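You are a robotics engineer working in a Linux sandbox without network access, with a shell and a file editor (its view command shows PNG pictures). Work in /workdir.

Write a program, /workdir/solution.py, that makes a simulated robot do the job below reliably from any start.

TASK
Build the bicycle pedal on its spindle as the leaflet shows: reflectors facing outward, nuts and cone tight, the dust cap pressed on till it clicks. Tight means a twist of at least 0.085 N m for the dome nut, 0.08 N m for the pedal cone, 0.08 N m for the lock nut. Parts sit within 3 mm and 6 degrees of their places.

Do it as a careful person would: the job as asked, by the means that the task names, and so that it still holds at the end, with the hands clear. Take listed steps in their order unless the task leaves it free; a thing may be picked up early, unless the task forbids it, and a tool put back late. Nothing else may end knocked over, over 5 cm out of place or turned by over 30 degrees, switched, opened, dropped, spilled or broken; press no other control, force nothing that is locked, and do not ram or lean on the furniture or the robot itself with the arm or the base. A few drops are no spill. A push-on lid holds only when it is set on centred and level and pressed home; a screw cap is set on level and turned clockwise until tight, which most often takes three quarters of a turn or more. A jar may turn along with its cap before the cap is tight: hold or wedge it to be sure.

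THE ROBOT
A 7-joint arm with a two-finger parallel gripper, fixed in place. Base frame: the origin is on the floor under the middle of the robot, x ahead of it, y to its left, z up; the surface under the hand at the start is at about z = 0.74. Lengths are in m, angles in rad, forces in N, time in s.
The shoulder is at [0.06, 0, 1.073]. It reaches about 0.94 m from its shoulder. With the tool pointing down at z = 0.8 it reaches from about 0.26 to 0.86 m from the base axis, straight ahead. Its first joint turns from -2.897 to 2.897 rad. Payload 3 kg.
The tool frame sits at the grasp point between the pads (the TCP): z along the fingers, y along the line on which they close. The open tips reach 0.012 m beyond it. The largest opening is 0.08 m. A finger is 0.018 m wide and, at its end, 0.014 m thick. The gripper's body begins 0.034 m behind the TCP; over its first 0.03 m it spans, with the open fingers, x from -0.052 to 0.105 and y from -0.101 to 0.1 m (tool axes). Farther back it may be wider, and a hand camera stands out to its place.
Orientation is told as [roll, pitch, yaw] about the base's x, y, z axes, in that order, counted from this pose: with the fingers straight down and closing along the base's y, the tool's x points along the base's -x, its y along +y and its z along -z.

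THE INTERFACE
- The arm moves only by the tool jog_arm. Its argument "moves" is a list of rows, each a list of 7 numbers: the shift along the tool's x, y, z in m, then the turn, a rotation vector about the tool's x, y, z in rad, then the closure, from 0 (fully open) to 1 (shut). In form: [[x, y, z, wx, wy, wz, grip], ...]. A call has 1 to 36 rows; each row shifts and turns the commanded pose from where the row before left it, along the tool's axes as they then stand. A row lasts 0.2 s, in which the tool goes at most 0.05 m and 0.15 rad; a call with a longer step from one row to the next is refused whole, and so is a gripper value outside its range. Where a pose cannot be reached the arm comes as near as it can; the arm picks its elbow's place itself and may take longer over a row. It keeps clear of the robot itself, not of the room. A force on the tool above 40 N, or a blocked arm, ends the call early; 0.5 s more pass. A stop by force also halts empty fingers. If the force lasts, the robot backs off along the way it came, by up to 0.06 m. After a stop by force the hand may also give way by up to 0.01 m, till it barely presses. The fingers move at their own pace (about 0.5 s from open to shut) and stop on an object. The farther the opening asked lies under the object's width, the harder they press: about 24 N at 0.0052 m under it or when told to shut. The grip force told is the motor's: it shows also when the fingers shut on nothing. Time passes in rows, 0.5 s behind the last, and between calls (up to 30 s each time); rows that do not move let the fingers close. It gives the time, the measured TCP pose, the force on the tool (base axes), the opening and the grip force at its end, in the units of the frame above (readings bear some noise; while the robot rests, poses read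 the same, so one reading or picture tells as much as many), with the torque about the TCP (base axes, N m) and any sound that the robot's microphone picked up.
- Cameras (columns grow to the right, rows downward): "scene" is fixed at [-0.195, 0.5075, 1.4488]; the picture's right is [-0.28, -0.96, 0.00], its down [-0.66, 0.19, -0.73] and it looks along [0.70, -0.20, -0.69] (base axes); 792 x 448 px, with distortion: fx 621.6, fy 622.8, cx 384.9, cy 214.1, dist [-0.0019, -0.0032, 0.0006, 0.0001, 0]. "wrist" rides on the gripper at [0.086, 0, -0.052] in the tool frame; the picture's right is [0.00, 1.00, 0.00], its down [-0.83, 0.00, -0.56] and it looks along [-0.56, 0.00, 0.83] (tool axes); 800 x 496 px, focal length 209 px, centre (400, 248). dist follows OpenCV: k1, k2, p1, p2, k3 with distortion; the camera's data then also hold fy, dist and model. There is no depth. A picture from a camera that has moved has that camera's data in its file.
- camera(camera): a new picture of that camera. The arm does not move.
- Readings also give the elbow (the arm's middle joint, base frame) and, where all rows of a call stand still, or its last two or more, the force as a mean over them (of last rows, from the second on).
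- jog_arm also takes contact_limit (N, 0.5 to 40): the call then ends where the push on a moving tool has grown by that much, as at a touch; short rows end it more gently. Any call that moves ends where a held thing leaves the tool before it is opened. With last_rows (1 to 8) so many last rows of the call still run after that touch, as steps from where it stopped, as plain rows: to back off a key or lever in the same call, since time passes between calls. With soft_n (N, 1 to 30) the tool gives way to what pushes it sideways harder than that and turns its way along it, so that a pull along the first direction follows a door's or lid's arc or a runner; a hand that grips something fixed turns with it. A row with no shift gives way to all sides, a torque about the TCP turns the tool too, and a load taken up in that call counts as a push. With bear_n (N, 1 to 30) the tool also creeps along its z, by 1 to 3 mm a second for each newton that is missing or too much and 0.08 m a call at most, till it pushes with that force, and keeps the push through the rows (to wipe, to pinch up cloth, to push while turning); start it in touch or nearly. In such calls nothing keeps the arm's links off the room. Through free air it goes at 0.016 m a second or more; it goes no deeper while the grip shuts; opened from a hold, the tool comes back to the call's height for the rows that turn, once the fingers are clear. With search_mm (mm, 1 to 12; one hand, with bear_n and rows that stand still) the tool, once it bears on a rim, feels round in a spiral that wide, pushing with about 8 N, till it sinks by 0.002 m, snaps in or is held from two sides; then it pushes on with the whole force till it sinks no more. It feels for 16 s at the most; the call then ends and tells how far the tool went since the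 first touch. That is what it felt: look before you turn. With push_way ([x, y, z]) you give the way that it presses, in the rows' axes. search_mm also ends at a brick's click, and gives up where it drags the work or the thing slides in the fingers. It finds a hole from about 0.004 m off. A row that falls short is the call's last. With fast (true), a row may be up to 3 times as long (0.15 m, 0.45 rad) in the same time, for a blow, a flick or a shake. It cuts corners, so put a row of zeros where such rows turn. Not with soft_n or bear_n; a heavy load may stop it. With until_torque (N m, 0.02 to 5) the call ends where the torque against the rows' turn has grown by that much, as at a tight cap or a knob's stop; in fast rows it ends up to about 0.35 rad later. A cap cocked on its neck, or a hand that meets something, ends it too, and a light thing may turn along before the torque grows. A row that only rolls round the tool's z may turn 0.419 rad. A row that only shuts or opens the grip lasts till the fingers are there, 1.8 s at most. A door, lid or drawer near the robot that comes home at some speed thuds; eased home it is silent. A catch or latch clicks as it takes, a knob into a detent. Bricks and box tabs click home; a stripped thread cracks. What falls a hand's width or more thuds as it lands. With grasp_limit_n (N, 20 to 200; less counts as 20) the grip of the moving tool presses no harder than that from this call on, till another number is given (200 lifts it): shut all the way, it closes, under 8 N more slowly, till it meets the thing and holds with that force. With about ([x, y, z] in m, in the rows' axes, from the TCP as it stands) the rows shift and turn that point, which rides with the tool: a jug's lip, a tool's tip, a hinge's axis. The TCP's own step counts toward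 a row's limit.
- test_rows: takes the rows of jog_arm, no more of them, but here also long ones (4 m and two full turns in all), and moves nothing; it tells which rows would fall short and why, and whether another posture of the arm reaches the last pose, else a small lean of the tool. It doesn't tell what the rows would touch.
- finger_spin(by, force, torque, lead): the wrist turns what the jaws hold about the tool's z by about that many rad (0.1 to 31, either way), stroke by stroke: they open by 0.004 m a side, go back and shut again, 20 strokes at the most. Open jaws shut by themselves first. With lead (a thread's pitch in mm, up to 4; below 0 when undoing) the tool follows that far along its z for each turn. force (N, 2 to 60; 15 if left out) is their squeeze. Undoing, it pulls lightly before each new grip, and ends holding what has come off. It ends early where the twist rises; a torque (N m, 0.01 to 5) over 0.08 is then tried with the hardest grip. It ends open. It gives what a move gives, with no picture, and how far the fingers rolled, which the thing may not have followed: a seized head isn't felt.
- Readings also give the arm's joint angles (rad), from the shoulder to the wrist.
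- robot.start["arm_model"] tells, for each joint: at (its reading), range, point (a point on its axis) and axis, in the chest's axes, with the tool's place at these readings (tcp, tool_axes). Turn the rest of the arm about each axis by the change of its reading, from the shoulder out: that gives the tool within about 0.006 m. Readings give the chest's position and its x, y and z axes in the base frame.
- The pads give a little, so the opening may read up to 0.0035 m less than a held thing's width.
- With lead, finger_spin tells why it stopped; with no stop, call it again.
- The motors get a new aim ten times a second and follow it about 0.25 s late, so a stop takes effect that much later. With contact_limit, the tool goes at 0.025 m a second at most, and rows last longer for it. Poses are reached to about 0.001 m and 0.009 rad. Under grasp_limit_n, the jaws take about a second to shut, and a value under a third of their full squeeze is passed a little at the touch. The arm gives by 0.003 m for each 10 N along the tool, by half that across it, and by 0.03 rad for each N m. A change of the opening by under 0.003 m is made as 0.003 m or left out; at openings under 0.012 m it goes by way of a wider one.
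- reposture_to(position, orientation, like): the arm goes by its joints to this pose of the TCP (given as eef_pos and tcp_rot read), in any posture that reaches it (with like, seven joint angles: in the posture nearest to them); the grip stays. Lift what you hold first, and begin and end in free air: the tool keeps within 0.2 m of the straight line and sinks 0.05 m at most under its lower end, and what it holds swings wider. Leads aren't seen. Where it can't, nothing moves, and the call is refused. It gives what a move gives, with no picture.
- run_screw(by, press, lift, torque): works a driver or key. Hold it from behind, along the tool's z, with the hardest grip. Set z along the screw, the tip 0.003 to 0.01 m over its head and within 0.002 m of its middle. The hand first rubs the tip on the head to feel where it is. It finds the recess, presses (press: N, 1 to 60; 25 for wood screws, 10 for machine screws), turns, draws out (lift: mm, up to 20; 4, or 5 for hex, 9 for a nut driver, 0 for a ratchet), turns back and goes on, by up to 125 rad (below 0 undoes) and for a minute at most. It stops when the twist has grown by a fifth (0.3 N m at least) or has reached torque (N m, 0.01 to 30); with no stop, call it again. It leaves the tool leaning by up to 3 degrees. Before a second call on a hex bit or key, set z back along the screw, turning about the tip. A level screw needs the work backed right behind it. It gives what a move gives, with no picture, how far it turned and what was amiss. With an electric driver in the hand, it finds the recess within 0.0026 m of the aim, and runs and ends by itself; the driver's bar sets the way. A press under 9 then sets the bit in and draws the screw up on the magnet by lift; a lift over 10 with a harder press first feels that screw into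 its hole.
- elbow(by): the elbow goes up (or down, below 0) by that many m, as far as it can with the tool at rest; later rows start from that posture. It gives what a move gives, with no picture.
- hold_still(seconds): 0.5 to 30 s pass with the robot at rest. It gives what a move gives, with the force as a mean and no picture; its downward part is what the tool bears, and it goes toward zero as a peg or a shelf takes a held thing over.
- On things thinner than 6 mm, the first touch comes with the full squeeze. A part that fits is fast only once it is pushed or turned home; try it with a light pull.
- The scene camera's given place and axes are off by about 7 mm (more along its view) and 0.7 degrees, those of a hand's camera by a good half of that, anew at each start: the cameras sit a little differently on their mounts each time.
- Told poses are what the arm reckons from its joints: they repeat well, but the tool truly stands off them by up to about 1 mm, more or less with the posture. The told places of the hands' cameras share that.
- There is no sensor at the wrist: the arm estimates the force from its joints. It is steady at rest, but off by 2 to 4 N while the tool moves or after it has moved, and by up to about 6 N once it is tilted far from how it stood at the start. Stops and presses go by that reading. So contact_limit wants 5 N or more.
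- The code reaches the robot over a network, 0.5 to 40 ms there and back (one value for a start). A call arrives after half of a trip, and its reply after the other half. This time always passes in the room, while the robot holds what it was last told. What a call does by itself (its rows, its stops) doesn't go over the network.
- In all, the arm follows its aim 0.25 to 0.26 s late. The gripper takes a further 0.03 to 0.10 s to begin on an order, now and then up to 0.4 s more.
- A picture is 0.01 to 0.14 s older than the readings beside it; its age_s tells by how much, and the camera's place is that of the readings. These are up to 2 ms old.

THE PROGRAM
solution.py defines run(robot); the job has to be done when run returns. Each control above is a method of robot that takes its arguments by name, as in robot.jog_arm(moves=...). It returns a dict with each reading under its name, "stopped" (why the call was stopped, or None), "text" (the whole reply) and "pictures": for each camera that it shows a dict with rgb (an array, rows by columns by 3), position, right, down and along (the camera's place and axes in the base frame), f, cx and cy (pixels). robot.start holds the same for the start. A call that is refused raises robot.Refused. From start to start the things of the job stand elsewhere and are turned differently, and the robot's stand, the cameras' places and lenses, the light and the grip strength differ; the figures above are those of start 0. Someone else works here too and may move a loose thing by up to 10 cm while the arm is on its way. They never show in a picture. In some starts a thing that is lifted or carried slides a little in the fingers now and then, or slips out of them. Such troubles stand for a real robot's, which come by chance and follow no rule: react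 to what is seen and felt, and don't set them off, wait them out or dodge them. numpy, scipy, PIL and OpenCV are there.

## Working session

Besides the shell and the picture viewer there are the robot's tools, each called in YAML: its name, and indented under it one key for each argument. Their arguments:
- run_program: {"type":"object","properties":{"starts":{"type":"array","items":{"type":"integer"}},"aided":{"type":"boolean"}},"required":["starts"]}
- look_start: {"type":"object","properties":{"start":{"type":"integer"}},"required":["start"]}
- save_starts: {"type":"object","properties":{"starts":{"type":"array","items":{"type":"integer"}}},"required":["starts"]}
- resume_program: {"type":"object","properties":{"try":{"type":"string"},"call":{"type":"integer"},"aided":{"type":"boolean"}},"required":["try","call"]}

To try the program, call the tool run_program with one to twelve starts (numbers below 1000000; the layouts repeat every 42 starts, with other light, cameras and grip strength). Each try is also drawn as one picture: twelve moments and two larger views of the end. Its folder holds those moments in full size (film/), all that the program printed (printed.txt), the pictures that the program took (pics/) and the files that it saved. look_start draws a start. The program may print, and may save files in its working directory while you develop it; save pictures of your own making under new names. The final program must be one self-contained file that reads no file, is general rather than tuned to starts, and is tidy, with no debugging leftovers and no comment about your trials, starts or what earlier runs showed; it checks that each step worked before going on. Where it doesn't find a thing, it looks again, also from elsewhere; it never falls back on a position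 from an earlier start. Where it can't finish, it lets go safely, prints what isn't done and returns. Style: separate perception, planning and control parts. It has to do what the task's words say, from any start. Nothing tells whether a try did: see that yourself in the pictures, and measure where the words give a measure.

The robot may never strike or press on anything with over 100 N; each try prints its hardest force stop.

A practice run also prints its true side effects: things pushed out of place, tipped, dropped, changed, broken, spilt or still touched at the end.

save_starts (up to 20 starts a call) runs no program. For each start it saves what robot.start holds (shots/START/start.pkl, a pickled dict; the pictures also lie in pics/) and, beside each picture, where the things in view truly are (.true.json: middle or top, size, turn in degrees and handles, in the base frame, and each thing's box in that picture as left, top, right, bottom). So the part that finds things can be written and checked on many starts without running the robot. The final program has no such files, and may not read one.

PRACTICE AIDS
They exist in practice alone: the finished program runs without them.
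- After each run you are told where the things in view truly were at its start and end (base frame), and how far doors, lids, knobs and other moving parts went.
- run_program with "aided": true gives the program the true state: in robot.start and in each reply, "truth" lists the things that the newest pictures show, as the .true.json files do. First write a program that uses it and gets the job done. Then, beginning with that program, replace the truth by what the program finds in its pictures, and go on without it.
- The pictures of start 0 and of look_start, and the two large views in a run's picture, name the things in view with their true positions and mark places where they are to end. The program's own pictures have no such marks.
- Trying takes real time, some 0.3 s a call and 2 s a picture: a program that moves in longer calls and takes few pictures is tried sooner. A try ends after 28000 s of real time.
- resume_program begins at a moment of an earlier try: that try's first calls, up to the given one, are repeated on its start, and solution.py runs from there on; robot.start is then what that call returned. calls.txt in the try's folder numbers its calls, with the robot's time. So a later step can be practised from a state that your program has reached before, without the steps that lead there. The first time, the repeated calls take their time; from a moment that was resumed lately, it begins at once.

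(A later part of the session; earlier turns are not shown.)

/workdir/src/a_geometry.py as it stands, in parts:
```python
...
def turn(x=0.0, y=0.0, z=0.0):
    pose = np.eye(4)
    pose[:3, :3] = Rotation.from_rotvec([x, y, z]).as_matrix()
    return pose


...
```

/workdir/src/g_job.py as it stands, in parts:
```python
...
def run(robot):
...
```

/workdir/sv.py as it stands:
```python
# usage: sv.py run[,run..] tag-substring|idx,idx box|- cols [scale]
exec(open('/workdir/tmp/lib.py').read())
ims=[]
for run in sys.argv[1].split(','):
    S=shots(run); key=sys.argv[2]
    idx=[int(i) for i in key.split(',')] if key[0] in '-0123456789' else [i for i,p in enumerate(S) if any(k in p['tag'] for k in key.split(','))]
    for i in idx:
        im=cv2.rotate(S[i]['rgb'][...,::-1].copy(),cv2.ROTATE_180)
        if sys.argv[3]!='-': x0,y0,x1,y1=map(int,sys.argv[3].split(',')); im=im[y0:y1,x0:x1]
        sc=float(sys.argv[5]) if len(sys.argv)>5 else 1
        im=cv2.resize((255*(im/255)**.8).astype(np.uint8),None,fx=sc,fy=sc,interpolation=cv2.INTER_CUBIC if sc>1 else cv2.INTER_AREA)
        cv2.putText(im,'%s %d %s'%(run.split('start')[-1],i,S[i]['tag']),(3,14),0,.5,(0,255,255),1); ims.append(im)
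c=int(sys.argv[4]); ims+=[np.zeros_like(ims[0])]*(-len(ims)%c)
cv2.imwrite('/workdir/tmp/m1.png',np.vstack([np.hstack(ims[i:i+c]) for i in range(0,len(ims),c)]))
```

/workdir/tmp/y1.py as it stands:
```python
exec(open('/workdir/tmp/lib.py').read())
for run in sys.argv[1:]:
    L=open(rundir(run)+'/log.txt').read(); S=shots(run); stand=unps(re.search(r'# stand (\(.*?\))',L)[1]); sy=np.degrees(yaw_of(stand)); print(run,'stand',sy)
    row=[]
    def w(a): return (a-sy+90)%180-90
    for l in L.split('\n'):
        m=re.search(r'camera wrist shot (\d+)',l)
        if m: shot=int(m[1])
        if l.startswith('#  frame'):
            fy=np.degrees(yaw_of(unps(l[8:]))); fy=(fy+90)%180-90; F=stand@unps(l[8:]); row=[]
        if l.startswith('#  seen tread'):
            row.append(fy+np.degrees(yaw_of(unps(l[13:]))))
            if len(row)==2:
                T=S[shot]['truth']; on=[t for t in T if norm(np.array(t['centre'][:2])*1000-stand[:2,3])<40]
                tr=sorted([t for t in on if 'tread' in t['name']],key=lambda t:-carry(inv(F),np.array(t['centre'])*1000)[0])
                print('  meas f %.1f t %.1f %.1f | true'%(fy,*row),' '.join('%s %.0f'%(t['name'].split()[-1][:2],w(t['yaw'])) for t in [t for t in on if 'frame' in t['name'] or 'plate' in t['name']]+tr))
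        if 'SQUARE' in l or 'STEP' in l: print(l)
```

run_program:
  starts: [2,10,11,16,23,36,37,8,27,5]
  aided: true

```text
start 2: the program ran to its end; ended at 1646 s after 688 calls; force stops 0; side effects: none; picture: runs/031_start2/film.png
truly, at the start (base frame, m): pedal ball race middle [0.573, 0.497, 0.762], turned -44.0 degrees; pedal ball race middle [0.611, 0.547, 0.762], turned -44.0 degrees; pedal frame middle [0.279, 0.7, 0.782], turned -121.0 degrees; rubber tread middle [0.169, 0.737, 0.774], turned -10.0 degrees; pedal reflector middle [0.524, 0.63, 0.779], turned 136.0 degrees; rubber tread middle [0.412, 0.738, 0.774], turned 14.0 degrees; pedal reflector middle [0.56, 0.596, 0.779], turned -44.0 degrees; end plate middle [0.505, 0.559, 0.764], turned -44.0 degrees; dome nut middle [0.468, 0.508, 0.747], turned 117.0 degrees; dome nut middle [0.696, 0.591, 0.747], turned -164.0 degrees; pedal cone middle [0.353, 0.605, 0.745], turned -117.0 degrees; lock nut middle [0.545, 0.732, 0.744], turned -93.0 degrees; dust cap middle [0.325, 0.645, 0.757], turned 22.0 degrees
truly, at the end (base frame, m): pedal frame middle [0.395, 0.677, 0.821], turned -43.0 degrees; rubber tread middle [0.416, 0.658, 0.816], turned -49.0 degrees; pedal reflector middle [0.423, 0.65, 0.819], turned -49.0 degrees; rubber tread middle [0.373, 0.697, 0.816], turned 136.0 degrees; end plate middle [0.395, 0.677, 0.852], turned -43.0 degrees; dome nut middle [0.415, 0.658, 0.861], turned -148.0 degrees; dome nut middle [0.374, 0.697, 0.861], turned 173.0 degrees; dust cap middle [0.395, 0.677, 0.872], turned 84.0 degrees; pedal parts board middle [0.546, 0.56, 0.753], turned -44.0 degrees; pedal leaflet middle [0.609, 0.932, 0.873], turned -37.0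 degrees
The pedal is built.

start 10: the program ran to its end; ended at 1979 s after 866 calls; force stops 0; side effects: none; picture: runs/031_start10/film.png
truly, at the start (base frame, m): pedal ball race middle [0.715, -0.057, 0.762], turned -90.0 degrees; pedal ball race middle [0.778, -0.05, 0.762], turned -90.0 degrees; pedal frame middle [0.692, 0.437, 0.782], turned -6.0 degrees; rubber tread middle [0.824, 0.42, 0.774], turned -87.0 degrees; pedal reflector middle [0.778, 0.07, 0.779], turned 90.0 degrees; rubber tread middle [0.611, 0.278, 0.774], turned -135.0 degrees; pedal reflector middle [0.778, 0.02, 0.779], turned -90.0 degrees; end plate middle [0.713, 0.035, 0.764], turned -90.0 degrees; dome nut middle [0.554, 0.092, 0.747], turned -49.0 degrees; dome nut middle [0.613, 0.043, 0.747], turned 164.0 degrees; pedal cone middle [0.618, 0.136, 0.745], turned -59.0 degrees; lock nut middle [0.533, 0.291, 0.744], turned -21.0 degrees; dust cap middle [0.765, 0.204, 0.757], turned -96.0 degrees; pedal parts board middle [0.743, 0.005, 0.753], turned -90.0 degrees
truly, at the end (base frame, m): pedal frame middle [0.708, 0.199, 0.821], turned 89.0 degrees; rubber tread middle [0.708, 0.17, 0.816], turned -93.0 degrees; rubber tread middle [0.709, 0.229, 0.816], turned 95.0 degrees; pedal reflector middle [0.709, 0.238, 0.819], turned 95.0 degrees; end plate middle [0.708, 0.199, 0.852], turned -91.0 degrees; dome nut middle [0.709, 0.227, 0.861], turned -2.0 degrees; dome nut middle [0.708, 0.171, 0.861], turned -160.0 degrees; dust cap middle [0.708, 0.199, 0.872], turned 12.0 degrees; pedal leaflet middle [0.922, 0.142, 0.873], turned -89.0 degrees; pedal parts board middle [0.743, 0.005, 0.753], turned -90.0 degrees
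Setback: the dust cap is not where it was.
The pedal is built.

start 11: the program ran to its end; ended at 385 s after 238 calls; force stops 0; side effects: none; picture: runs/031_start11/film.png
truly, at the start (base frame, m): pedal ball race middle [0.589, 0.402, 0.762], turned -44.0 degrees; pedal ball race middle [0.628, 0.453, 0.762], turned -44.0 degrees; pedal frame middle [0.361, 0.518, 0.782], turned -44.0 degrees; rubber tread middle [0.201, 0.695, 0.774], turned -26.0 degrees; pedal reflector middle [0.542, 0.536, 0.779], turned 136.0 degrees; rubber tread middle [0.502, 0.59, 0.774], turned 161.0 degrees; pedal reflector middle [0.578, 0.501, 0.779], turned -44.0 degrees; end plate middle [0.522, 0.465, 0.764], turned -44.0 degrees; dome nut middle [0.297, 0.784, 0.747], turned -35.0 degrees; dome nut middle [0.455, 0.55, 0.747], turned -132.0 degrees; pedal cone middle [0.334, 0.733, 0.745], turned 49.0 degrees; lock nut middle [0.426, 0.76, 0.744], turned 118.0 degrees; dust cap middle [0.262, 0.492, 0.757], turned 134.0 degrees; pedal parts board middle [0.564, 0.466, 0.753], turned -44.0 degrees
truly, at the end (base frame, m): pedal ball race middle [0.628, 0.452, 0.762], turned -44.0 degrees; pedal frame middle [0.394, 0.607, 0.821], turned -45.0 degrees; rubber tread middle [0.127, 0.73, 0.752], turned -179.0 degrees; pedal reflector middle [0.542, 0.536, 0.779], turned 136.0 degrees; rubber tread middle [0.502, 0.59, 0.774], turned 161.0 degrees; pedal reflector middle [0.578, 0.501, 0.779], turned -44.0 degrees; end plate middle [0.522, 0.465, 0.764], turned -44.0 degrees; dome nut middle [0.096, 0.715, 0.747], turned -8.0 degrees; dome nut middle [0.369, 0.566, 0.746], turned -34.0 degrees; pedal cone middle [0.334, 0.733, 0.745], turned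 49.0 degrees; lock nut middle [0.228, 0.585, 0.744], turned 135.0 degrees; dust cap middle [0.262, 0.492, 0.757], turned 134.0 degrees; pedal leaflet middle [0.626, 0.752, 0.873], turned -45.0 degrees; pedal parts board middle [0.564, 0.466, 0.753], turned -44.0 degrees
Setback: the part has left the fingers.
Setback: the part has left the fingers.
Setback: there is no way to take the tread.
Setback: there is no way to take the tread.
Setback: there is no way to take the tread.
Setback: there is no way to take the tread.
Setback: there is no way to take the tread.
Setback: there is no way to take the tread.
Setback: there is no way to take the tread.
Not finished, as there were too many setbacks. Stopped at: tread.

start 16: the program ran to its end; ended at 1921 s after 798 calls; force stops 0; side effects: none; picture: runs/031_start16/film.png
truly, at the start (base frame, m): pedal ball race middle [0.467, 0.507, 0.762], turned -37.0 degrees; pedal ball race middle [0.499, 0.561, 0.762], turned -37.0 degrees; pedal frame middle [0.153, 0.674, 0.782], turned 174.0 degrees; rubber tread middle [0.345, 0.822, 0.774], turned 121.0 degrees; pedal reflector middle [0.404, 0.633, 0.779], turned 143.0 degrees; rubber tread middle [0.065, 0.749, 0.774], turned -118.0 degrees; pedal reflector middle [0.444, 0.603, 0.779], turned -37.0 degrees; end plate middle [0.392, 0.56, 0.764], turned -37.0 degrees; dome nut middle [0.278, 0.395, 0.747], turned 95.0 degrees; dome nut middle [0.511, 0.673, 0.747], turned 115.0 degrees; pedal cone middle [0.302, 0.438, 0.745], turned 22.0 degrees; lock nut middle [0.264, 0.603, 0.744], turned -168.0 degrees; dust cap middle [0.233, 0.542, 0.757], turned -18.0 degrees
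truly, at the end (base frame, m): pedal frame middle [0.289, 0.642, 0.821], turned 134.0 degrees; rubber tread middle [0.269, 0.663, 0.816], turned 139.0 degrees; rubber tread middle [0.309, 0.622, 0.816], turned -55.0 degrees; pedal reflector middle [0.261, 0.669, 0.819], turned 139.0 degrees; end plate middle [0.289, 0.642, 0.852], turned -46.0 degrees; dome nut middle [0.269, 0.662, 0.861], turned 139.0 degrees; dome nut middle [0.309, 0.622, 0.861], turned 165.0 degrees; dust cap middle [0.289, 0.642, 0.872], turned 12.0 degrees; pedal parts board middle [0.434, 0.566, 0.753], turned -37.0 degrees; pedal leaflet middle [0.542, 0.865, 0.873], turned -47.0 degrees
The pedal is built.

start 23: the program ran to its end; ended at 2299 s after 954 calls; force stops 0; side effects: none; picture: runs/031_start23/film.png
truly, at the start (base frame, m): pedal ball race middle [0.503, 0.317, 0.762], turned -37.0 degrees; pedal ball race middle [0.535, 0.372, 0.762], turned -37.0 degrees; pedal frame middle [0.134, 0.561, 0.782], turned 3.0 degrees; rubber tread middle [0.227, 0.405, 0.774], turned -120.0 degrees; pedal reflector middle [0.439, 0.444, 0.779], turned 143.0 degrees; rubber tread middle [0.244, 0.647, 0.774], turned -156.0 degrees; pedal reflector middle [0.479, 0.414, 0.779], turned -37.0 degrees; end plate middle [0.428, 0.371, 0.764], turned -37.0 degrees; dome nut middle [0.29, 0.581, 0.747], turned 148.0 degrees; dome nut middle [0.294, 0.434, 0.747], turned 81.0 degrees; pedal cone middle [0.39, 0.274, 0.745], turned -69.0 degrees; lock nut middle [0.34, 0.356, 0.744], turned -66.0 degrees; dust cap middle [0.136, 0.666, 0.757], turned -139.0 degrees; pawl middle [-0.028, 0.722, 0.757], turned -45.0 degrees
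truly, at the end (base frame, m): pedal frame middle [0.288, 0.501, 0.821], turned -47.0 degrees; rubber tread middle [0.269, 0.522, 0.816], turned 144.0 degrees; rubber tread middle [0.309, 0.479, 0.816], turned -49.0 degrees; pedal reflector middle [0.316, 0.471, 0.819], turned -49.0 degrees; end plate middle [0.288, 0.501, 0.852], turned -47.0 degrees; dome nut middle [0.308, 0.48, 0.861], turned 23.0 degrees; dome nut middle [0.269, 0.521, 0.861], turned 171.0 degrees; dust cap middle [0.288, 0.501, 0.872], turned -171.0 degrees; pedal parts board middle [0.47, 0.377, 0.753], turned -37.0 degrees; pedal leaflet middle [0.423, 0.785, 0.873], turned -52.0 degrees
The pedal is built.

start 36: the program ran to its end; ended at 490 s after 272 calls; force stops 0; side effects: none; picture: runs/031_start36/film.png
truly, at the start (base frame, m): pedal ball race middle [0.641, 0.426, 0.762], turned 30.0 degrees; pedal ball race middle [0.604, 0.477, 0.762], turned 30.0 degrees; pedal frame middle [0.163, 0.308, 0.782], turned 148.0 degrees; rubber tread middle [0.408, 0.537, 0.774], turned 15.0 degrees; pedal reflector middle [0.5, 0.417, 0.779], turned -150.0 degrees; rubber tread middle [0.373, 0.342, 0.774], turned -171.0 degrees; pedal reflector middle [0.543, 0.442, 0.779], turned 30.0 degrees; end plate middle [0.563, 0.378, 0.764], turned 30.0 degrees; dome nut middle [0.582, 0.279, 0.747], turned -108.0 degrees; dome nut middle [0.374, 0.385, 0.747], turned 85.0 degrees; pedal cone middle [0.305, 0.454, 0.745], turned 99.0 degrees; lock nut middle [0.514, 0.289, 0.744], turned -165.0 degrees; dust cap middle [0.32, 0.511, 0.757], turned -43.0 degrees; hub ball race middle [0.02, 0.435, 0.762], turned 0.0 degrees; snap ring middle [0.023, 0.498, 0.762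], turned 0.0 degrees; sprocket middle [-0.06, 0.468, 0.762], turned 10.0 degrees
truly, at the end (base frame, m): pedal ball race middle [0.641, 0.426, 0.762], turned 30.0 degrees; pedal frame middle [0.401, 0.457, 0.821], turned -179.0 degrees; rubber tread middle [0.431, 0.458, 0.816], turned 1.0 degrees; pedal reflector middle [0.5, 0.418, 0.779], turned -150.0 degrees; rubber tread middle [0.372, 0.457, 0.816], turned 175.0 degrees; pedal reflector middle [0.543, 0.442, 0.779], turned 30.0 degrees; end plate middle [0.563, 0.378, 0.764], turned 30.0 degrees; dome nut middle [0.582, 0.279, 0.747], turned -108.0 degrees; dome nut middle [0.374, 0.385, 0.747], turned 85.0 degrees; pedal cone middle [0.305, 0.454, 0.745], turned 99.0 degrees; lock nut middle [0.514, 0.289, 0.744], turned -165.0 degrees; dust cap middle [0.19, 0.432, 0.757], turned -60.0 degrees; pedal parts board middle [0.574, 0.419, 0.753], turned 30.0 degrees
Setback: the part has left the fingers.
Not finished, as the reflector is nowhere to be seen. Stopped at: reflector.

start 37: the program ran to its end; ended at 1162 s after 525 calls; force stops 0; side effects: none; picture: runs/031_start37/film.png
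truly, at the start (base frame, m): pedal ball race middle [0.516, 0.481, 0.762], turned -29.0 degrees; pedal ball race middle [0.541, 0.539, 0.762], turned -29.0 degrees; pedal frame middle [0.033, 0.713, 0.782], turned -168.0 degrees; rubber tread middle [0.16, 0.65, 0.774], turned 20.0 degrees; pedal reflector middle [0.437, 0.598, 0.779], turned 151.0 degrees; rubber tread middle [0.209, 0.563, 0.774], turned -106.0 degrees; pedal reflector middle [0.48, 0.574, 0.779], turned -29.0 degrees; end plate middle [0.435, 0.524, 0.764], turned -29.0 degrees; dome nut middle [0.338, 0.835, 0.747], turned -34.0 degrees; dome nut middle [0.278, 0.726, 0.747], turned 32.0 degrees; pedal cone middle [0.351, 0.697, 0.745], turned 21.0 degrees; lock nut middle [0.476, 0.734, 0.744], turned -62.0 degrees; dust cap middle [0.141, 0.57, 0.757], turned -121.0 degrees; pedal parts board middle [0.476, 0.536, 0.753], turned -29.0 degrees
truly, at the end (base frame, m): pedal ball race middle [0.541, 0.539, 0.762], turned -29.0 degrees; pedal frame middle [0.288, 0.642, 0.821], turned 137.0 degrees; rubber tread middle [0.31, 0.622, 0.816], turned -48.0 degrees; pedal reflector middle [0.262, 0.67, 0.819], turned 124.0 degrees; rubber tread middle [0.267, 0.662, 0.816], turned 124.0 degrees; end plate middle [0.288, 0.642, 0.852], turned -43.0 degrees; dome nut middle [0.338, 0.835, 0.747], turned -34.0 degrees; dome nut middle [0.268, 0.661, 0.861], turned -29.0 degrees; pedal cone middle [0.351, 0.697, 0.745], turned 21.0 degrees; lock nut middle [0.286, 0.472, 0.744], turned -56.0 degrees; dust cap middle [0.141, 0.57, 0.757], turned -121.0 degrees; pedal parts board middle [0.476, 0.536, 0.753], turned -29.0 degrees; pedal leaflet middle [0.472, 0.952, 0.873], turned -49.0 degrees
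Setback: there is no way to take the dome nut.
Setback: there is no way to take the dome nut.
Setback: there is no way to take the dome nut.
Setback: there is no way to take the dome nut.
Setback: there is no way to take the dome nut.
Setback: there is no way to take the dome nut.
Setback: there is no way to take the dome nut.
Setback: there is no way to take the dome nut.
Not finished, as there were too many setbacks. Stopped at: dome nut.

start 8: the program ran to its end; ended at 1313 s after 518 calls; force stops 0; side effects: none; picture: runs/031_start8/film.png
truly, at the start (base frame, m): pedal ball race middle [0.473, 0.367, 0.762], turned -53.0 degrees; pedal ball race middle [0.519, 0.41, 0.762], turned -53.0 degrees; pedal frame middle [0.216, 0.366, 0.782], turned 83.0 degrees; rubber tread middle [0.078, 0.571, 0.774], turned -62.0 degrees; pedal reflector middle [0.448, 0.506, 0.779], turned 127.0 degrees; rubber tread middle [0.289, 0.572, 0.774], turned -135.0 degrees; pedal reflector middle [0.477, 0.466, 0.779], turned -53.0 degrees; end plate middle [0.416, 0.439, 0.764], turned -53.0 degrees; dome nut middle [0.154, 0.66, 0.747], turned 131.0 degrees; dome nut middle [0.46, 0.289, 0.747], turned 20.0 degrees; pedal cone middle [0.313, 0.287, 0.745], turned -141.0 degrees; lock nut middle [0.374, 0.361, 0.744], turned 143.0 degrees; dust cap middle [0.175, 0.601, 0.757], turned -64.0 degrees; pedal parts board middle [0.458, 0.433, 0.753], turned -53.0 degrees; pedal leaflet middle [0.531, 0.661, 0.873], turned -40.0 degrees
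truly, at the end (base frame, m): pedal frame middle [0.289, 0.5, 0.821], turned 137.0 degrees; rubber tread middle [0.267, 0.52, 0.816], turned 137.0 degrees; pedal reflector middle [0.316, 0.473, 0.819], turned -45.0 degrees; rubber tread middle [0.309, 0.48, 0.816], turned -45.0 degrees; end plate middle [0.288, 0.5, 0.852], turned -43.0 degrees; dome nut middle [0.309, 0.481, 0.861], turned 134.0 degrees; dome nut middle [0.268, 0.52, 0.861], turned 87.0 degrees; dust cap middle [0.289, 0.5, 0.872], turned -62.0 degrees; pedal parts board middle [0.458, 0.433, 0.753], turned -53.0 degrees; pedal leaflet middle [0.531, 0.661, 0.873], turned -40.0 degrees
The pedal is built.

start 27: the program ran to its end; ended at 2154 s after 993 calls; force stops 0; side effects: none; picture: runs/031_start27/film.png
truly, at the start (base frame, m): pedal ball race middle [0.573, 0.44, 0.762], turned -45.0 degrees; pedal ball race middle [0.612, 0.49, 0.762], turned -45.0 degrees; pedal frame middle [0.25, 0.784, 0.782], turned 159.0 degrees; rubber tread middle [0.427, 0.781, 0.774], turned 19.0 degrees; pedal reflector middle [0.527, 0.574, 0.779], turned 135.0 degrees; rubber tread middle [0.279, 0.646, 0.774], turned 71.0 degrees; pedal reflector middle [0.562, 0.539, 0.779], turned -45.0 degrees; end plate middle [0.506, 0.503, 0.764], turned -45.0 degrees; dome nut middle [0.456, 0.682, 0.747], turned -41.0 degrees; dome nut middle [0.412, 0.476, 0.747], turned -169.0 degrees; pedal cone middle [0.673, 0.631, 0.745], turned -19.0 degrees; lock nut middle [0.533, 0.386, 0.744], turned -51.0 degrees; dust cap middle [0.211, 0.56, 0.757], turned -51.0 degrees
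truly, at the end (base frame, m): pedal frame middle [0.395, 0.607, 0.821], turned 133.0 degrees; rubber tread middle [0.375, 0.628, 0.816], turned 139.0 degrees; rubber tread middle [0.414, 0.585, 0.816], turned -51.0 degrees; pedal reflector middle [0.367, 0.634, 0.819], turned 139.0 degrees; end plate middle [0.395, 0.606, 0.852], turned -47.0 degrees; dome nut middle [0.414, 0.586, 0.861], turned -93.0 degrees; dome nut middle [0.376, 0.627, 0.861], turned -124.0 degrees; dust cap middle [0.395, 0.607, 0.872], turned -66.0 degrees; pedal parts board middle [0.549, 0.503, 0.753], turned -45.0 degrees; pedal leaflet middle [0.565, 0.886, 0.873], turned -42.0 degrees
Setback: the tread sticks 82 mm over its seat.
The pedal is built.

start 5: the program ran to its end; ended at 1491 s after 666 calls; force stops 0; side effects: none; picture: runs/031_start5/film.png
truly, at the start (base frame, m): pedal ball race middle [0.387, 0.395, 0.762], turned -54.0 degrees; pedal ball race middle [0.433, 0.438, 0.762], turned -54.0 degrees; pedal frame middle [0.152, 0.633, 0.782], turned -123.0 degrees; rubber tread middle [0.186, 0.729, 0.774], turned 30.0 degrees; pedal reflector middle [0.362, 0.535, 0.779], turned 126.0 degrees; rubber tread middle [0.347, 0.627, 0.774], turned -85.0 degrees; pedal reflector middle [0.392, 0.495, 0.779], turned -54.0 degrees; end plate middle [0.33, 0.468, 0.764], turned -54.0 degrees; dome nut middle [0.316, 0.377, 0.747], turned -152.0 degrees; dome nut middle [0.209, 0.689, 0.747], turned -92.0 degrees; pedal cone middle [0.045, 0.581, 0.745], turned -76.0 degrees; lock nut middle [0.416, 0.578, 0.744], turned -73.0 degrees; dust cap middle [0.03, 0.761, 0.757], turned -51.0 degrees
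truly, at the end (base frame, m): pedal frame middle [0.218, 0.571, 0.821], turned -45.0 degrees; rubber tread middle [0.238, 0.55, 0.816], turned -46.0 degrees; pedal reflector middle [0.245, 0.543, 0.819], turned -46.0 degrees; rubber tread middle [0.197, 0.591, 0.816], turned 137.0 degrees; end plate middle [0.218, 0.57, 0.852], turned -45.0 degrees; dome nut middle [0.198, 0.591, 0.861], turned -57.0 degrees; dome nut middle [0.237, 0.551, 0.861], turned -99.0 degrees; dust cap middle [0.218, 0.571, 0.872], turned -65.0 degrees; pedal parts board middle [0.372, 0.462, 0.753], turned -54.0 degrees; pedal leaflet middle [0.437, 0.795, 0.873], turned -37.0 degrees
Setback: the tread does not come to rest upright.
The pedal is built.
```

```bash
cd /workdir; python3 tmp/y1.py 031_start23 | sed -n '1p;/STEP end/,$p' | awk '/SQUARE/{printf "SQ%s ",$3;next}{print}' | head -60 | cut -c1-70; grep -A12 "SQUARE" runs/031_start23/log.txt | tail -28 | cut -c1-170
```

```text
031_start23 stand 135.0
# STEP end plate
  meas f -1.7 t 10.9 2.7 | true fr -2 pl -1 tr 9 tr 2
SQ12.6   meas f -1.4 t 9.7 1.2 | true fr -2 pl -1 tr 10 tr 2
SQ11.1   meas f -1.6 t 10.5 1.2 | true fr -2 pl -1 tr 10 tr 2
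SQ12.1   meas f -1.5 t 11.5 1.4 | true fr -2 pl -1 tr 11 tr 2
SQ13.0   meas f -1.5 t 12.5 1.4 | true fr -2 pl -1 tr 11 tr 2
# STEP dome nut
  meas f -0.6 t 13.6 -1.4 | true fr 0 pl 0 tr 14 tr -2
SQ14.2   meas f -1.7 t 11.9 -4.0 | true fr -2 pl -2 tr 12 tr -4
SQ13.6   meas f -1.4 t 12.3 -3.5 | true fr -2 pl -2 tr 12 tr -4
SQ13.7   meas f -1.1 t 11.7 -3.4 | true fr -2 pl -2 tr 12 tr -4
SQ12.8   meas f -1.4 t 11.9 -3.8 | true fr -2 pl -2 tr 12 tr -4
# STEP dome nut
  meas f -2.5 t 14.3 -3.0 | true fr 0 pl 1 tr 14 tr -1
SQ16.8   meas f -1.8 t 11.9 -4.3 | true fr -2 pl -2 tr 11 tr -4
SQ13.7   meas f -2.1 t 11.4 -4.7 | true fr -2 pl -2 tr 10 tr -4
SQ13.5   meas f -1.8 t 10.4 -4.6 | true fr -2 pl -2 tr 10 tr -4
SQ12.2   meas f -1.8 t 11.5 -4.4 | true fr -2 pl -2 tr 11 tr -4
# STEP upper ball race
  meas f -1.9 t 11.1 -4.4 | true fr -2 pl -2 tr 11 tr -4
SQ13.0   meas f -1.6 t 11.5 -3.9 | true fr -2 pl -2 tr 11 tr -4
SQ13.1   meas f -1.5 t 12.4 -4.3 | true fr -2 pl -2 tr 11 tr -4
SQ13.9   meas f -1.7 t 11.4 -4.0 | true fr -2 pl -2 tr 11 tr -4
SQ13.1   meas f -1.5 t 10.8 -4.3 | true fr -2 pl -2 tr 11 tr -4
# STEP cone
  meas f -1.3 t 12.2 -2.5 | true fr -2 pl -2 tr 11 tr -4
SQ13.5   meas f -1.5 t 11.1 -4.0 | true fr -2 pl -2 tr 11 tr -4
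SQ12.6   meas f -1.6 t 10.2 -4.4 | true fr -2 pl -2 tr 9 tr -4
SQ11.8   meas f -1.7 t 9.6 -4.3 | true fr -2 pl -2 tr 9 tr -4
SQ11.3   meas f -1.1 t 8.7 -4.3 | true fr -2 pl -2 tr 9 tr -4
# STEP lock nut
  meas f -1.6 t 8.9 -3.8 | true fr -2 pl -2 tr 9 tr -4
SQ10.5   meas f -1.7 t 9.9 -4.2 | true fr -2 pl -2 tr 10 tr -4
SQ11.6   meas f -1.5 t 9.9 -4.2 | true fr -2 pl -2 tr 10 tr -4
SQ11.4   meas f -1.7 t 10.0 -4.3 | true fr -2 pl -2 tr 10 tr -4
SQ11.7   meas f -1.6 t 9.4 -4.3 | true fr -2 pl -2 tr 9 tr -4
# STEP dust cap
  meas f -1.3 t 10.3 -4.0 | true fr -1 pl -2 tr 10 tr -4
SQ11.6   meas f -1.6 t 9.4 -4.5 | true fr -2 pl -2 tr 9 tr -4
SQ11.0   meas f -1.7 t 9.5 -4.3 | true fr -2 pl -2 tr 9 tr -4
SQ11.2   meas f -2.0 t 9.4 -4.6 | true fr -2 pl -2 tr 9 tr -4
SQ11.4   meas f -1.5 t 9.0 -4.3 | true fr -2 pl -2 tr 9 tr -4
--
#  SQUARE 11.2
934 r3305 jog_arm {'moves': 2} t2248 [304.  496.9 911.5] [0.003, 0.002, -0.258] F[0.7, 0.3, 0.9] M[0.11, 0.22, 0.01] g34.6/0 q-0.09
935 r3306 jog_arm {'moves': 1} t2249 [304.  496.9 911.5] [0.003, 0.002, -0.258] F[0.7, 0.2, 1.0] M[0.13, 0.22, 0.01] g51.5/0 q-0.09
936 r3308 jog_arm {'moves': 22} t2254 [257.5 532.1 912.2] [-0.002, 0.0, 2.36] F[1.3, 0.3, 1.8] M[-0.19, 0.2, -0.11] g51.5/0 q0.21
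937 r3311 jog_arm {'moves': 20, 'contact_limit': 9} t2259 [258.3 531.7 843.2] [-0.002, 0.0, 2.358] F[0.5, 0.1, 2.2] M[-0.04, 0.1, 0.18] g51.5/0 q0.19
938 r3316 jog_arm {'moves': 1} t2260 [258.  531.5 843.3] [-0.004, -0.002, 2.36] F[0.5, -0.2, 3.2] M[0.02, 0.13, 0.22] g24.7/33 q0.19
939 r3318 jog_arm {'moves': 1} t2261 [258.  531.5 843.3] [-0.004, -0.002, 2.36] F[0.7, -0.2, 3.0] M[-0.01, 0.14, 0.19] g33.6/0 q0.19
940 r3319 jog_arm {'moves': 9} t2264 [286.  515.7 911.9] [-0.002, -0.001, 1.834] F[0.0, 0.0, 0.4] M[-0.11, 0.1, 0.09] g33.6/0 q0.11
941 camera wrist shot 183
942 r3321 jog_arm {'moves': 18} t2268 [304.6 497.7 912.1] [-0.002, 0.003, -0.258] F[1.3, 0.5, 2.7] M[-0.13, 0.23, 0.02] g33.6/0 q-0.06
943 camera wrist shot 184
#  frame (-0.32 0.27 37.09 yaw -2.0 tilt 0.0 -0.2) 0.62
#   edges 0.64 0.63 [0.99 0.97]
--
#  SQUARE 11.4
944 r3328 jog_arm {'moves': 2} t2273 [304.5 497.7 912.2] [-0.002, 0.003, -0.258] F[1.2, 0.3, 2.5] M[-0.13, 0.23, 0.02] g33.6/0 q-0.06
945 r3328 jog_arm {'moves': 1} t2274 [304.5 497.7 912.2] [-0.002, 0.003, -0.258] F[1.2, 0.3, 2.6] M[-0.12, 0.23, 0.03] g51.7/0 q-0.06
946 r3330 jog_arm {'moves': 22} t2279 [257.9 531.4 912. ] [0.0, 0.004, 2.367] F[0.2, -0.9, 0.6] M[-0.07, 0.11, 0.08] g51.7/0 q0.22
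947 r3332 jog_arm {'moves': 20, 'contact_limit': 9} t2283 [258.3 531.6 843.2] [0.0, 0.004, 2.365] F[0.8, -0.6, 1.3] M[0.11, 0.2, 0.15] g51.7/0 q0.17
948 r3337 jog_arm {'moves': 1} t2285 [258.2 531.5 843.3] [0.0, 0.004, 2.365] F[1.3, -0.3, 1.4] M[0.07, 0.27, 0.18] g24.7/33 q0.17
949 r3339 jog_arm {'moves': 1} t2286 [258.2 531.5 843.3] [0.0, 0.004, 2.365] F[1.3, -0.1, 1.3] M[0.07, 0.26, 0.15] g33.6/0 q0.17
950 r3340 jog_arm {'moves': 9} t2288 [285.4 515.8 911.6] [0.005, -0.001, 1.838] F[1.4, -0.1, 2.4] M[-0.01, 0.31, 0.15] g33.6/0 q0.15
951 camera wrist shot 185
952 r3343 jog_arm {'moves': 18} t2292 [303.7 497.5 911.7] [0.002, 0.002, -0.255] F[0.0, -0.8, 1.4] M[0.04, 0.08, -0.01] g33.6/0 q-0.08
953 camera wrist shot 186
#  frame (0.24 0.14 37.13 yaw -1.5 tilt 0.0 -0.1) 0.59
#   edges 0.60 0.59 [0.99 1.  ]
```

```bash
cd /workdir
cat > tmp/y2.py <<'E'
import subprocess,sys,re,glob
for d in sorted(glob.glob('/workdir/runs/'+sys.argv[1]+'*')):
    out=subprocess.run(['python3','/workdir/tmp/y1.py',d.split('/')[-1]],capture_output=True,text=True).stdout
    prev=None; step=''; o=[]; sq=False
    for l in out.split('\n'):
        if 'STEP' in l: step=l[7:12]; sq=False
        if 'SQUARE' in l: sq=True
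        m=re.findall(r'tr (-?\d+)',l)
        if len(m)==2:
            m=list(map(int,m))
            if prev and not sq: o.append('%s %+d %+d'%(step,m[0]-prev[0],m[1]-prev[1]))
            prev=m
    print(d.split('start')[-1],' | '.join(o))
E
python3 tmp/y2.py 031; grep -v "^#   edges\|test_rows" runs/031_start23/log.txt | sed -n '/took end plate/,/SQUARE/p' | cut -c1-200 | head -24
```

```text
10 refle -1 -1 | refle +0 +1 | end p +0 +0 | dome  +4 -4 | dome  +0 +0 | upper +0 +0 | cone +0 +0 | lock  +0 +0 | dust  +0 +0 | dust  +1 +1
11 
16 refle -2 +0 | refle +1 +0 | end p +0 +0 | dome  +12 -17 | dome  +1 +1 | upper +0 +0 | cone +0 +0 | lock  +0 +0 | dust  +0 +1
2 refle -2 -1 | refle +0 +0 | end p +0 +0 | dome  +1 -3 | dome  -1 -1 | upper +0 +0 | cone +0 +0 | lock  +0 +0 | dust  +0 +0
23 refle +0 +0 | refle +0 +0 | end p +0 +0 | dome  +3 -4 | dome  +2 +3 | upper +0 +0 | cone +0 +0 | lock  +0 +0 | dust  +1 +0
27 refle +0 +0 | refle +0 +0 | end p +0 +0 | dome  +5 -1 | dome  +1 +0 | upper +0 +0 | cone +0 +0 | lock  +0 +0 | dust  +1 +0
36 refle +0 +0
37 refle +1 +0 | refle +1 -1 | end p +0 +0 | dome  -1 -5 | dome  +0 +0 | dome  +0 +0 | dome  +0 +0 | dome  +0 +0 | dome  +0 +0 | dome  +0 +0 | dome  +0 +0
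5 refle +0 +0 | refle +0 +1 | end p +0 +0 | dome  +1 -4 | dome  +3 +3 | upper +0 +0 | cone +0 +0 | lock  +0 +0 | dust  +0 +0
8 refle -1 +0 | refle +0 +1 | end p +0 +0 | dome  +0 -3 | dome  +2 +2 | upper +0 +0 | cone +0 +0 | lock  +0 +0 | dust  +0 +1
#  took end plate gap 30.2 lean -0 twist 98 hold (-0.44 -0.08 -8.13 yaw 179.6 tilt 0.2 0.1)
378 r750 jog_arm {'moves': 3} t748 [429.7 371.5 794.8] [0.002, 0.0, 2.499] F[-0.8, 1.4, 1.1] M[0.11, -0.08, 0.15] g30.2/33 q-0.02
379 r753 jog_arm {'moves': 11} t750 [288.4 501.  899.8] [0.005, -0.002, 2.34] F[-0.4, 0.4, 1.2] M[-0.01, 0.09, 0.09] g30.2/33 q0.07
380 camera wrist shot 92
#   in flight: change [-0.13  0.01  0.16] [-0.  -0.4 -0.1] 0.67 0.66 <- 0.61
381 r755 jog_arm {'moves': 3} t752 [288.7 500.2 891. ] [0.005, 0.007, 2.342] F[0.0, 1.8, 1.6] M[-0.14, 0.1, 0.11] g30.2/32 q0.07
382 r756 jog_arm {'moves': 3} t753 [288.6 501.  891.7] [0.005, 0.007, 2.342] F[-0.3, 1.0, 1.4] M[0.03, 0.0, 0.15] g30.2/33 q0.07
383 r757 jog_arm {'moves': 3} t754 [288.8 501.8 891.5] [0.005, 0.007, 2.342] F[0.9, 0.2, 0.8] M[0.04, 0.05, 0.1] g30.2/33 q0.07
384 r758 jog_arm {'moves': 3} t755 [289.3 500.8 892.1] [0.005, 0.007, 2.342] F[0.6, -0.4, 0.9] M[0.05, 0.05, 0.1] g30.2/33 q0.07
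#   line [-0.29  0.17]
385 r765 jog_arm {'moves': 19, 'contact_limit': 7} t760 [289.6 501.  858. ] [0.005, 0.007, 2.342] F[-0.1, -0.8, 5.6] M[-0.14, 0.1, 0.11] g30.2/33 q0.07
#   lowered to [0.59 0.03 1.1 ] [-0.1 -0.8  5.6] False
386 r767 jog_arm {'moves': 1} t761 [289.6 501.  857.9] [0.005, 0.007, 2.341] F[0.3, 0.0, 1.4] M[-0.16, 0.09, 0.11] g38.2/0 q0.07
387 r767 jog_arm {'moves': 5} t762 [289.4 500.6 911.6] [0.005, 0.007, 2.342] F[1.2, 1.0, 1.5] M[-0.1, 0.29, 0.08] g38.2/0 q0.09
388 r768 jog_arm {'moves': 7} t764 [273.8 504.4 911.4] [0.001, 0.002, 2.884] F[-0.2, 0.3, 1.4] M[0.1, -0.02, -0.12] g38.2/0 q0.18
389 camera wrist shot 93
390 r770 jog_arm {'moves': 22} t769 [302.7 504.6 911.6] [0.0, 0.002, 0.265] F[-0.6, -0.4, 1.8] M[0.07, -0.01, 0.08] g38.2/0 q-0.13
391 camera wrist shot 94
#  frame (-0.41 0.00 38.11 yaw -1.7 tilt 0.1 -0.1) 0.52
#  seen tread (0.06 -1.21 0.13 yaw 12.6 tilt 0.1 -0.6) 0.83
#  seen tread (0.16 -0.20 -0.37 yaw 4.4 tilt 0.1 -0.1) 0.81
#  seen end plate (0.19 -0.32 0.10 yaw 0.7 tilt -0.1 0.1) 0.86
#  SQUARE 12.6
```

```bash
cd /workdir; for s in 11 36; do echo == $s; grep -v "^#   edges\|test_rows" runs/031_start$s/log.txt | grep -B4 -A0 "SETBACK the part has left" | cut -c1-150;  grep "^# found\|took\|STEP\|SETBACK" runs/031_start$s/log.txt | tail -n +9 | cut -c1-120 | uniq | head -22; done; for s in 5 27; do echo == $s;  grep "^# found\|took\|STEP\|SETBACK\|MEND" runs/031_start$s/log.txt | tail -n +9 | cut -c1-120 | head -18; done
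```

```text
== 11
#   at rest: off [ 5.3 -0.4] change [ 0.87  0.1  -0.16] [-0.  -0.1 -0. ] 0.41
#  took dome nut gap 12.5 lean 10 twist -69 hold (-6.20 0.09 -13.47 yaw 15.0 tilt 10.2 0.1)
57 r203 jog_arm {'moves': 3} t104 [458.8 548.4 778.9] [0.003, -0.178, -0.258] F[-1.8, -0.1, 0.1] M[0.06, -0.13, -0.29] g12.5/27 q-0.22
59 r206 jog_arm {'moves': 25} t107 [289.  626.  927.5] [-0.004, -0.178, 0.756] F[-1.0, -0.3, 0.1] M[0.14, -0.26, -0.27] g0.0/21 q0.03 {'heard': 'thud'
# SETBACK the part has left the fingers [289. 626. 928.]
--
#   at rest: off [-0.4  0.1] change [-0.23  0.02  0.01] [-0.1 -0.4  1. ] 0.57
#  took tread gap 22.4 lean -0 twist -105 hold (0.64 0.09 -70.29 yaw 1.0 tilt -0.4 -0.2)
178 r356 jog_arm {'moves': 3} t274 [200.3 694.6 834.7] [-0.001, 0.002, -0.468] F[-1.2, 0.6, 0.8] M[-0.08, -0.21, -0.09] g22.4/27 q-0.26
179 r357 jog_arm {'moves': 28} t276 [207.2 691.9 991.8] [-0.004, 0.002, -0.353] F[-0.4, 0.5, 0.3] M[-0.21, -0.06, -0.24] g0.0/21 q-0.27 {'heard': 'thu
# SETBACK the part has left the fingers [207. 692. 992.]
#  took frame gap 23.9 lean -0 twist 31 hold (-0.64 0.60 -72.81 yaw 45.0 tilt 1.1 -0.7)
#  took dome nut gap 12.5 lean 10 twist -69 hold (-6.20 0.09 -13.47 yaw 15.0 tilt 10.2 0.1)
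# SETBACK the part has left the fingers [289. 626. 928.]
# found dome nut (366.33 559.52 747.00 yaw 56.3 tilt 32.0 47.5) 1.50
#  took dome nut gap 13.0 lean 10 twist 17 hold (-1.42 -0.21 -14.08 yaw -90.0 tilt 9.9 -0.1)
#  took lock nut gap 15.3 lean -25 twist 144 hold (5.00 -0.18 -14.43 yaw -149.8 tilt -24.1 0.2)
# STEP lower ball race
#  took ball race gap 16.4 lean -0 twist 69 hold (0.19 -0.20 -11.76 yaw -150.0 tilt 0.4 -0.1)
# STEP frame
#  took frame gap 23.1 lean -0 twist 60 hold (-0.08 -0.16 -79.16 yaw 15.0 tilt 0.7 -0.1)
# STEP tread
#  took tread gap 22.4 lean -0 twist -105 hold (0.64 0.09 -70.29 yaw 1.0 tilt -0.4 -0.2)
# SETBACK the part has left the fingers [207. 692. 992.]
# found tread (127.18 763.24 751.94 yaw 0.7 tilt 0.7 -57.3) 1.20
# SETBACK there is no way to take the tread [208. 692. 870.]
# SETBACK there is no way to take the tread [406. 617. 912.]
# SETBACK there is no way to take the tread [392. 592. 912.]
# SETBACK there is no way to take the tread [406. 616. 912.]
# SETBACK there is no way to take the tread [392. 592. 912.]
# SETBACK there is no way to take the tread [406. 617. 912.]
# SETBACK there is no way to take the tread [392. 592. 912.]
== 36
238 camera wrist shot 59
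#   at rest: off [-8.3 -0.5] change [-0.12 -0.23 -0.03] [-0.4  0.5  0.1] 0.81
#  took reflector gap 16.1 lean -10 twist -14 hold (8.39 -0.35 -50.49 yaw 179.6 tilt -9.4 0.3)
239 r498 jog_arm {'moves': 3} t416 [501.2 418.7 826.1] [0.002, 0.18, 0.527] F[-0.5, 0.0, -0.2] M[-0.01, 0.0, -0.11] g0.0/18 q-0.33 {'stopped in row 3'
# SETBACK the part has left the fingers [501. 419. 827.]
#  took tread gap 23.8 lean 0 twist -27 hold (1.01 -0.32 -60.01 yaw -2.3 tilt 0.2 0.2)
#  took tread gap 23.3 lean 0 twist -39 hold (0.20 -0.12 -60.74 yaw -178.6 tilt -0.2 0.1)
#  took dust cap gap 29.3 lean 0 twist 57 hold (-0.06 -0.01 -23.65 yaw -120.0 tilt 0.2 -0.0)
# STEP lower ball race
#  took ball race gap 17.5 lean 0 twist 34 hold (-0.23 0.02 -12.10 yaw -45.3 tilt 0.4 -0.0)
# STEP frame
#  took frame gap 23.0 lean 0 twist 61 hold (-0.05 -0.14 -79.50 yaw 14.8 tilt -0.4 0.1)
# STEP tread
#  took tread gap 22.8 lean 0 twist 27 hold (-0.11 0.63 -70.58 yaw -0.7 tilt 0.3 -0.5)
# STEP tread
#  took tread gap 22.6 lean -0 twist 60 hold (-0.56 -0.32 -70.32 yaw -179.0 tilt 0.1 0.3)
# STEP reflector
#  took reflector gap 16.1 lean -10 twist -14 hold (8.39 -0.35 -50.49 yaw 179.6 tilt -9.4 0.3)
# SETBACK the part has left the fingers [501. 419. 827.]
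== 5
#  took frame gap 23.9 lean 0 twist 20 hold (-0.01 -0.13 -72.48 yaw -44.9 tilt 0.8 0.1)
# STEP lower ball race
#  took ball race gap 16.7 lean -0 twist 46 hold (0.04 -0.16 -12.18 yaw -150.1 tilt 0.3 -0.2)
# STEP frame
#  took frame gap 23.2 lean -0 twist 0 hold (0.69 0.59 -80.02 yaw -15.4 tilt 0.4 -0.5)
# STEP tread
#  took tread gap 22.9 lean -0 twist 30 hold (-1.90 0.24 -60.33 yaw -176.8 tilt 0.1 -0.1)
#  took tread gap 22.9 lean -0 twist 60 hold (-0.57 0.33 -59.65 yaw -179.3 tilt -0.0 0.4)
#  took tread gap 22.9 lean -0 twist 30 hold (-0.33 0.01 -60.11 yaw -176.2 tilt -0.1 0.2)
#  took tread gap 22.9 lean 0 twist 31 hold (0.41 0.48 -60.33 yaw -177.0 tilt -0.5 -0.2)
# SETBACK the tread does not come to rest upright [-82. 672. 860.]
#  took tread gap 22.3 lean 0 twist -90 hold (0.14 -0.10 -69.29 yaw 1.5 tilt 0.1 -0.0)
# STEP tread
#  took tread gap 22.0 lean -0 twist 130 hold (0.91 -0.07 -70.22 yaw -177.0 tilt -0.4 0.1)
# STEP reflector
#  took reflector gap 15.2 lean 0 twist -109 hold (-1.38 -0.04 -59.66 yaw -2.2 tilt 0.5 0.0)
# STEP reflector
#  took reflector gap 15.2 lean -0 twist -114 hold (-0.96 -0.66 -59.08 yaw 178.3 tilt 0.3 0.5)
== 27
#  took frame gap 24.1 lean 5 twist 37 hold (-5.99 -0.65 -71.83 yaw 45.4 tilt 5.3 0.4)
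#  took tread gap 23.1 lean 0 twist 0 hold (-0.21 0.17 -60.56 yaw -0.5 tilt 0.0 0.0)
#  took tread gap 33.3 lean 20 twist -11 hold (-17.65 -0.02 -58.03 yaw -29.3 tilt 19.3 -0.3)
#  took cone gap 17.9 lean -35 twist 179 hold (8.05 -0.18 -14.37 yaw 129.3 tilt -32.7 0.0)
# STEP lower ball race
#  took ball race gap 17.5 lean -0 twist 50 hold (0.06 -0.20 -12.59 yaw -135.0 tilt -0.1 0.0)
# STEP frame
#  took frame gap 23.1 lean 0 twist 60 hold (0.75 -0.56 -80.19 yaw 15.0 tilt 0.2 0.3)
# STEP tread
#  took tread gap 22.4 lean 0 twist -3 hold (0.33 0.12 -70.61 yaw -1.0 tilt -0.2 -0.1)
# STEP tread
#  took tread gap 22.4 lean 0 twist 30 hold (0.78 0.12 -70.44 yaw -1.4 tilt -0.2 -0.0)
# SETBACK the tread sticks 82 mm over its seat [414. 584. 933.]
# STEP reflector
#  took reflector gap 15.2 lean 0 twist -92 hold (0.69 0.36 -59.11 yaw -0.6 tilt 0.2 -0.2)
# STEP reflector
#  took reflector gap 15.2 lean -0 twist -96 hold (-0.89 0.32 -58.61 yaw 179.6 tilt 0.4 -0.5)
# STEP end plate
```

```bash
cd /workdir; grep -v "^#   edges\|test_rows" runs/031_start36/log.txt | grep -B12 -A3 "SETBACK the part has left" | cut -c1-190;  grep -v "^#   edges\|test_rows" runs/031_start36/log.txt | sed -n '/SETBACK the part has left/,$p' | grep "^#" | cut -c1-130 | head -20; python3 sv.py 031_start36 57,58,59,64 200,0,600,400 4 1
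```

```text
232 r488 jog_arm {'moves': 7} t408 [502.1 418.6 849.6] [0.004, 0.177, 0.527] F[-0.4, -0.4, -0.1] M[0.07, 0.02, -0.11] g29.5/0 q-0.33
233 camera wrist shot 57
#  confirm reflector (500.99 418.54 749.98 yaw -150.1 tilt 0.1 0.1) moved 0.7 0.85
234 r490 jog_arm {'moves': 2} t410 [501.6 419.2 826.2] [0.002, 0.18, 0.527] F[-1.7, -1.4, 0.9] M[0.27, -0.23, -0.04] g29.5/0 q-0.31
235 camera wrist shot 58
#  confirm reflector (500.97 418.42 749.98 yaw -150.2 tilt 0.1 0.1) moved 0.1 0.81
236 r494 jog_arm {'moves': 9, 'contact_limit': 9} t413 [501.3 419.1 800.7] [0.002, 0.18, 0.527] F[-1.2, -0.8, 1.1] M[0.12, -0.19, -0.04] g29.5/0 q-0.32
237 r495 jog_arm {'moves': 1} t414 [501.3 419.1 800.7] [0.002, 0.18, 0.527] F[-1.3, -0.7, 1.0] M[0.11, -0.18, -0.06] g16.1/22 q-0.32
238 camera wrist shot 59
#   at rest: off [-8.3 -0.5] change [-0.12 -0.23 -0.03] [-0.4  0.5  0.1] 0.81
#  took reflector gap 16.1 lean -10 twist -14 hold (8.39 -0.35 -50.49 yaw 179.6 tilt -9.4 0.3)
239 r498 jog_arm {'moves': 3} t416 [501.2 418.7 826.1] [0.002, 0.18, 0.527] F[-0.5, 0.0, -0.2] M[-0.01, 0.0, -0.11] g0.0/18 q-0.33 {'stopped in row 3': 'the held thing left the tool; the com
# SETBACK the part has left the fingers [501. 419. 827.]
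240 r499 jog_arm {'moves': 1} t417 [501.2 418.7 826. ] [0.002, 0.18, 0.527] F[-0.4, -0.1, -0.3] M[0.0, 0.01, -0.11] g10.1/0 q-0.33
241 r500 jog_arm {'moves': 7} t419 [501.1 418.6 909.5] [0.002, 0.18, 0.527] F[-1.0, -0.4, -0.1] M[0.11, 0.0, -0.03] g10.1/0 q-0.35
242 r501 jog_arm {'moves': 6} t420 [413.  466.  911.7] [-0.002, 0.0, 0.522] F[-0.4, -2.0, 0.4] M[0.21, -0.01, 0.02] g10.1/0 q-0.32
# SETBACK the part has left the fingers [501. 419. 827.]
#  frame (0.31 -0.57 38.74 yaw 0.9 tilt 0.2 -0.0) 0.77
#  seen tread (0.58 -0.04 -0.19 yaw -0.3 tilt 0.0 -0.2) 0.86
#  seen tread (-0.40 0.48 -0.30 yaw -5.0 tilt -0.1 0.0) 0.86
#  tray (562.39 379.49 739.97 yaw 29.9 tilt 0.0 0.0) ball race False 0.77
#  tray (562.39 379.49 739.97 yaw 29.9 tilt 0.0 0.0) reflector False 0.74
#  tray (562.39 379.49 739.97 yaw 29.9 tilt 0.0 0.0) end plate False 0.83
#  tray (562.40 379.49 739.96 yaw 30.0 tilt 0.0 0.0) ball race False 0.72
#  tray (562.40 379.49 739.96 yaw 30.0 tilt 0.0 0.0) reflector False 0.74
#  tray (562.40 379.49 739.96 yaw 30.0 tilt 0.0 0.0) end plate False 0.85
#  tray (562.48 379.53 739.94 yaw 30.0 tilt 0.0 0.0) ball race False 0.70
#  tray (562.48 379.53 739.94 yaw 30.0 tilt 0.0 0.0) reflector False 0.74
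#  tray (562.48 379.53 739.94 yaw 30.0 tilt 0.0 0.0) end plate False 0.86
```

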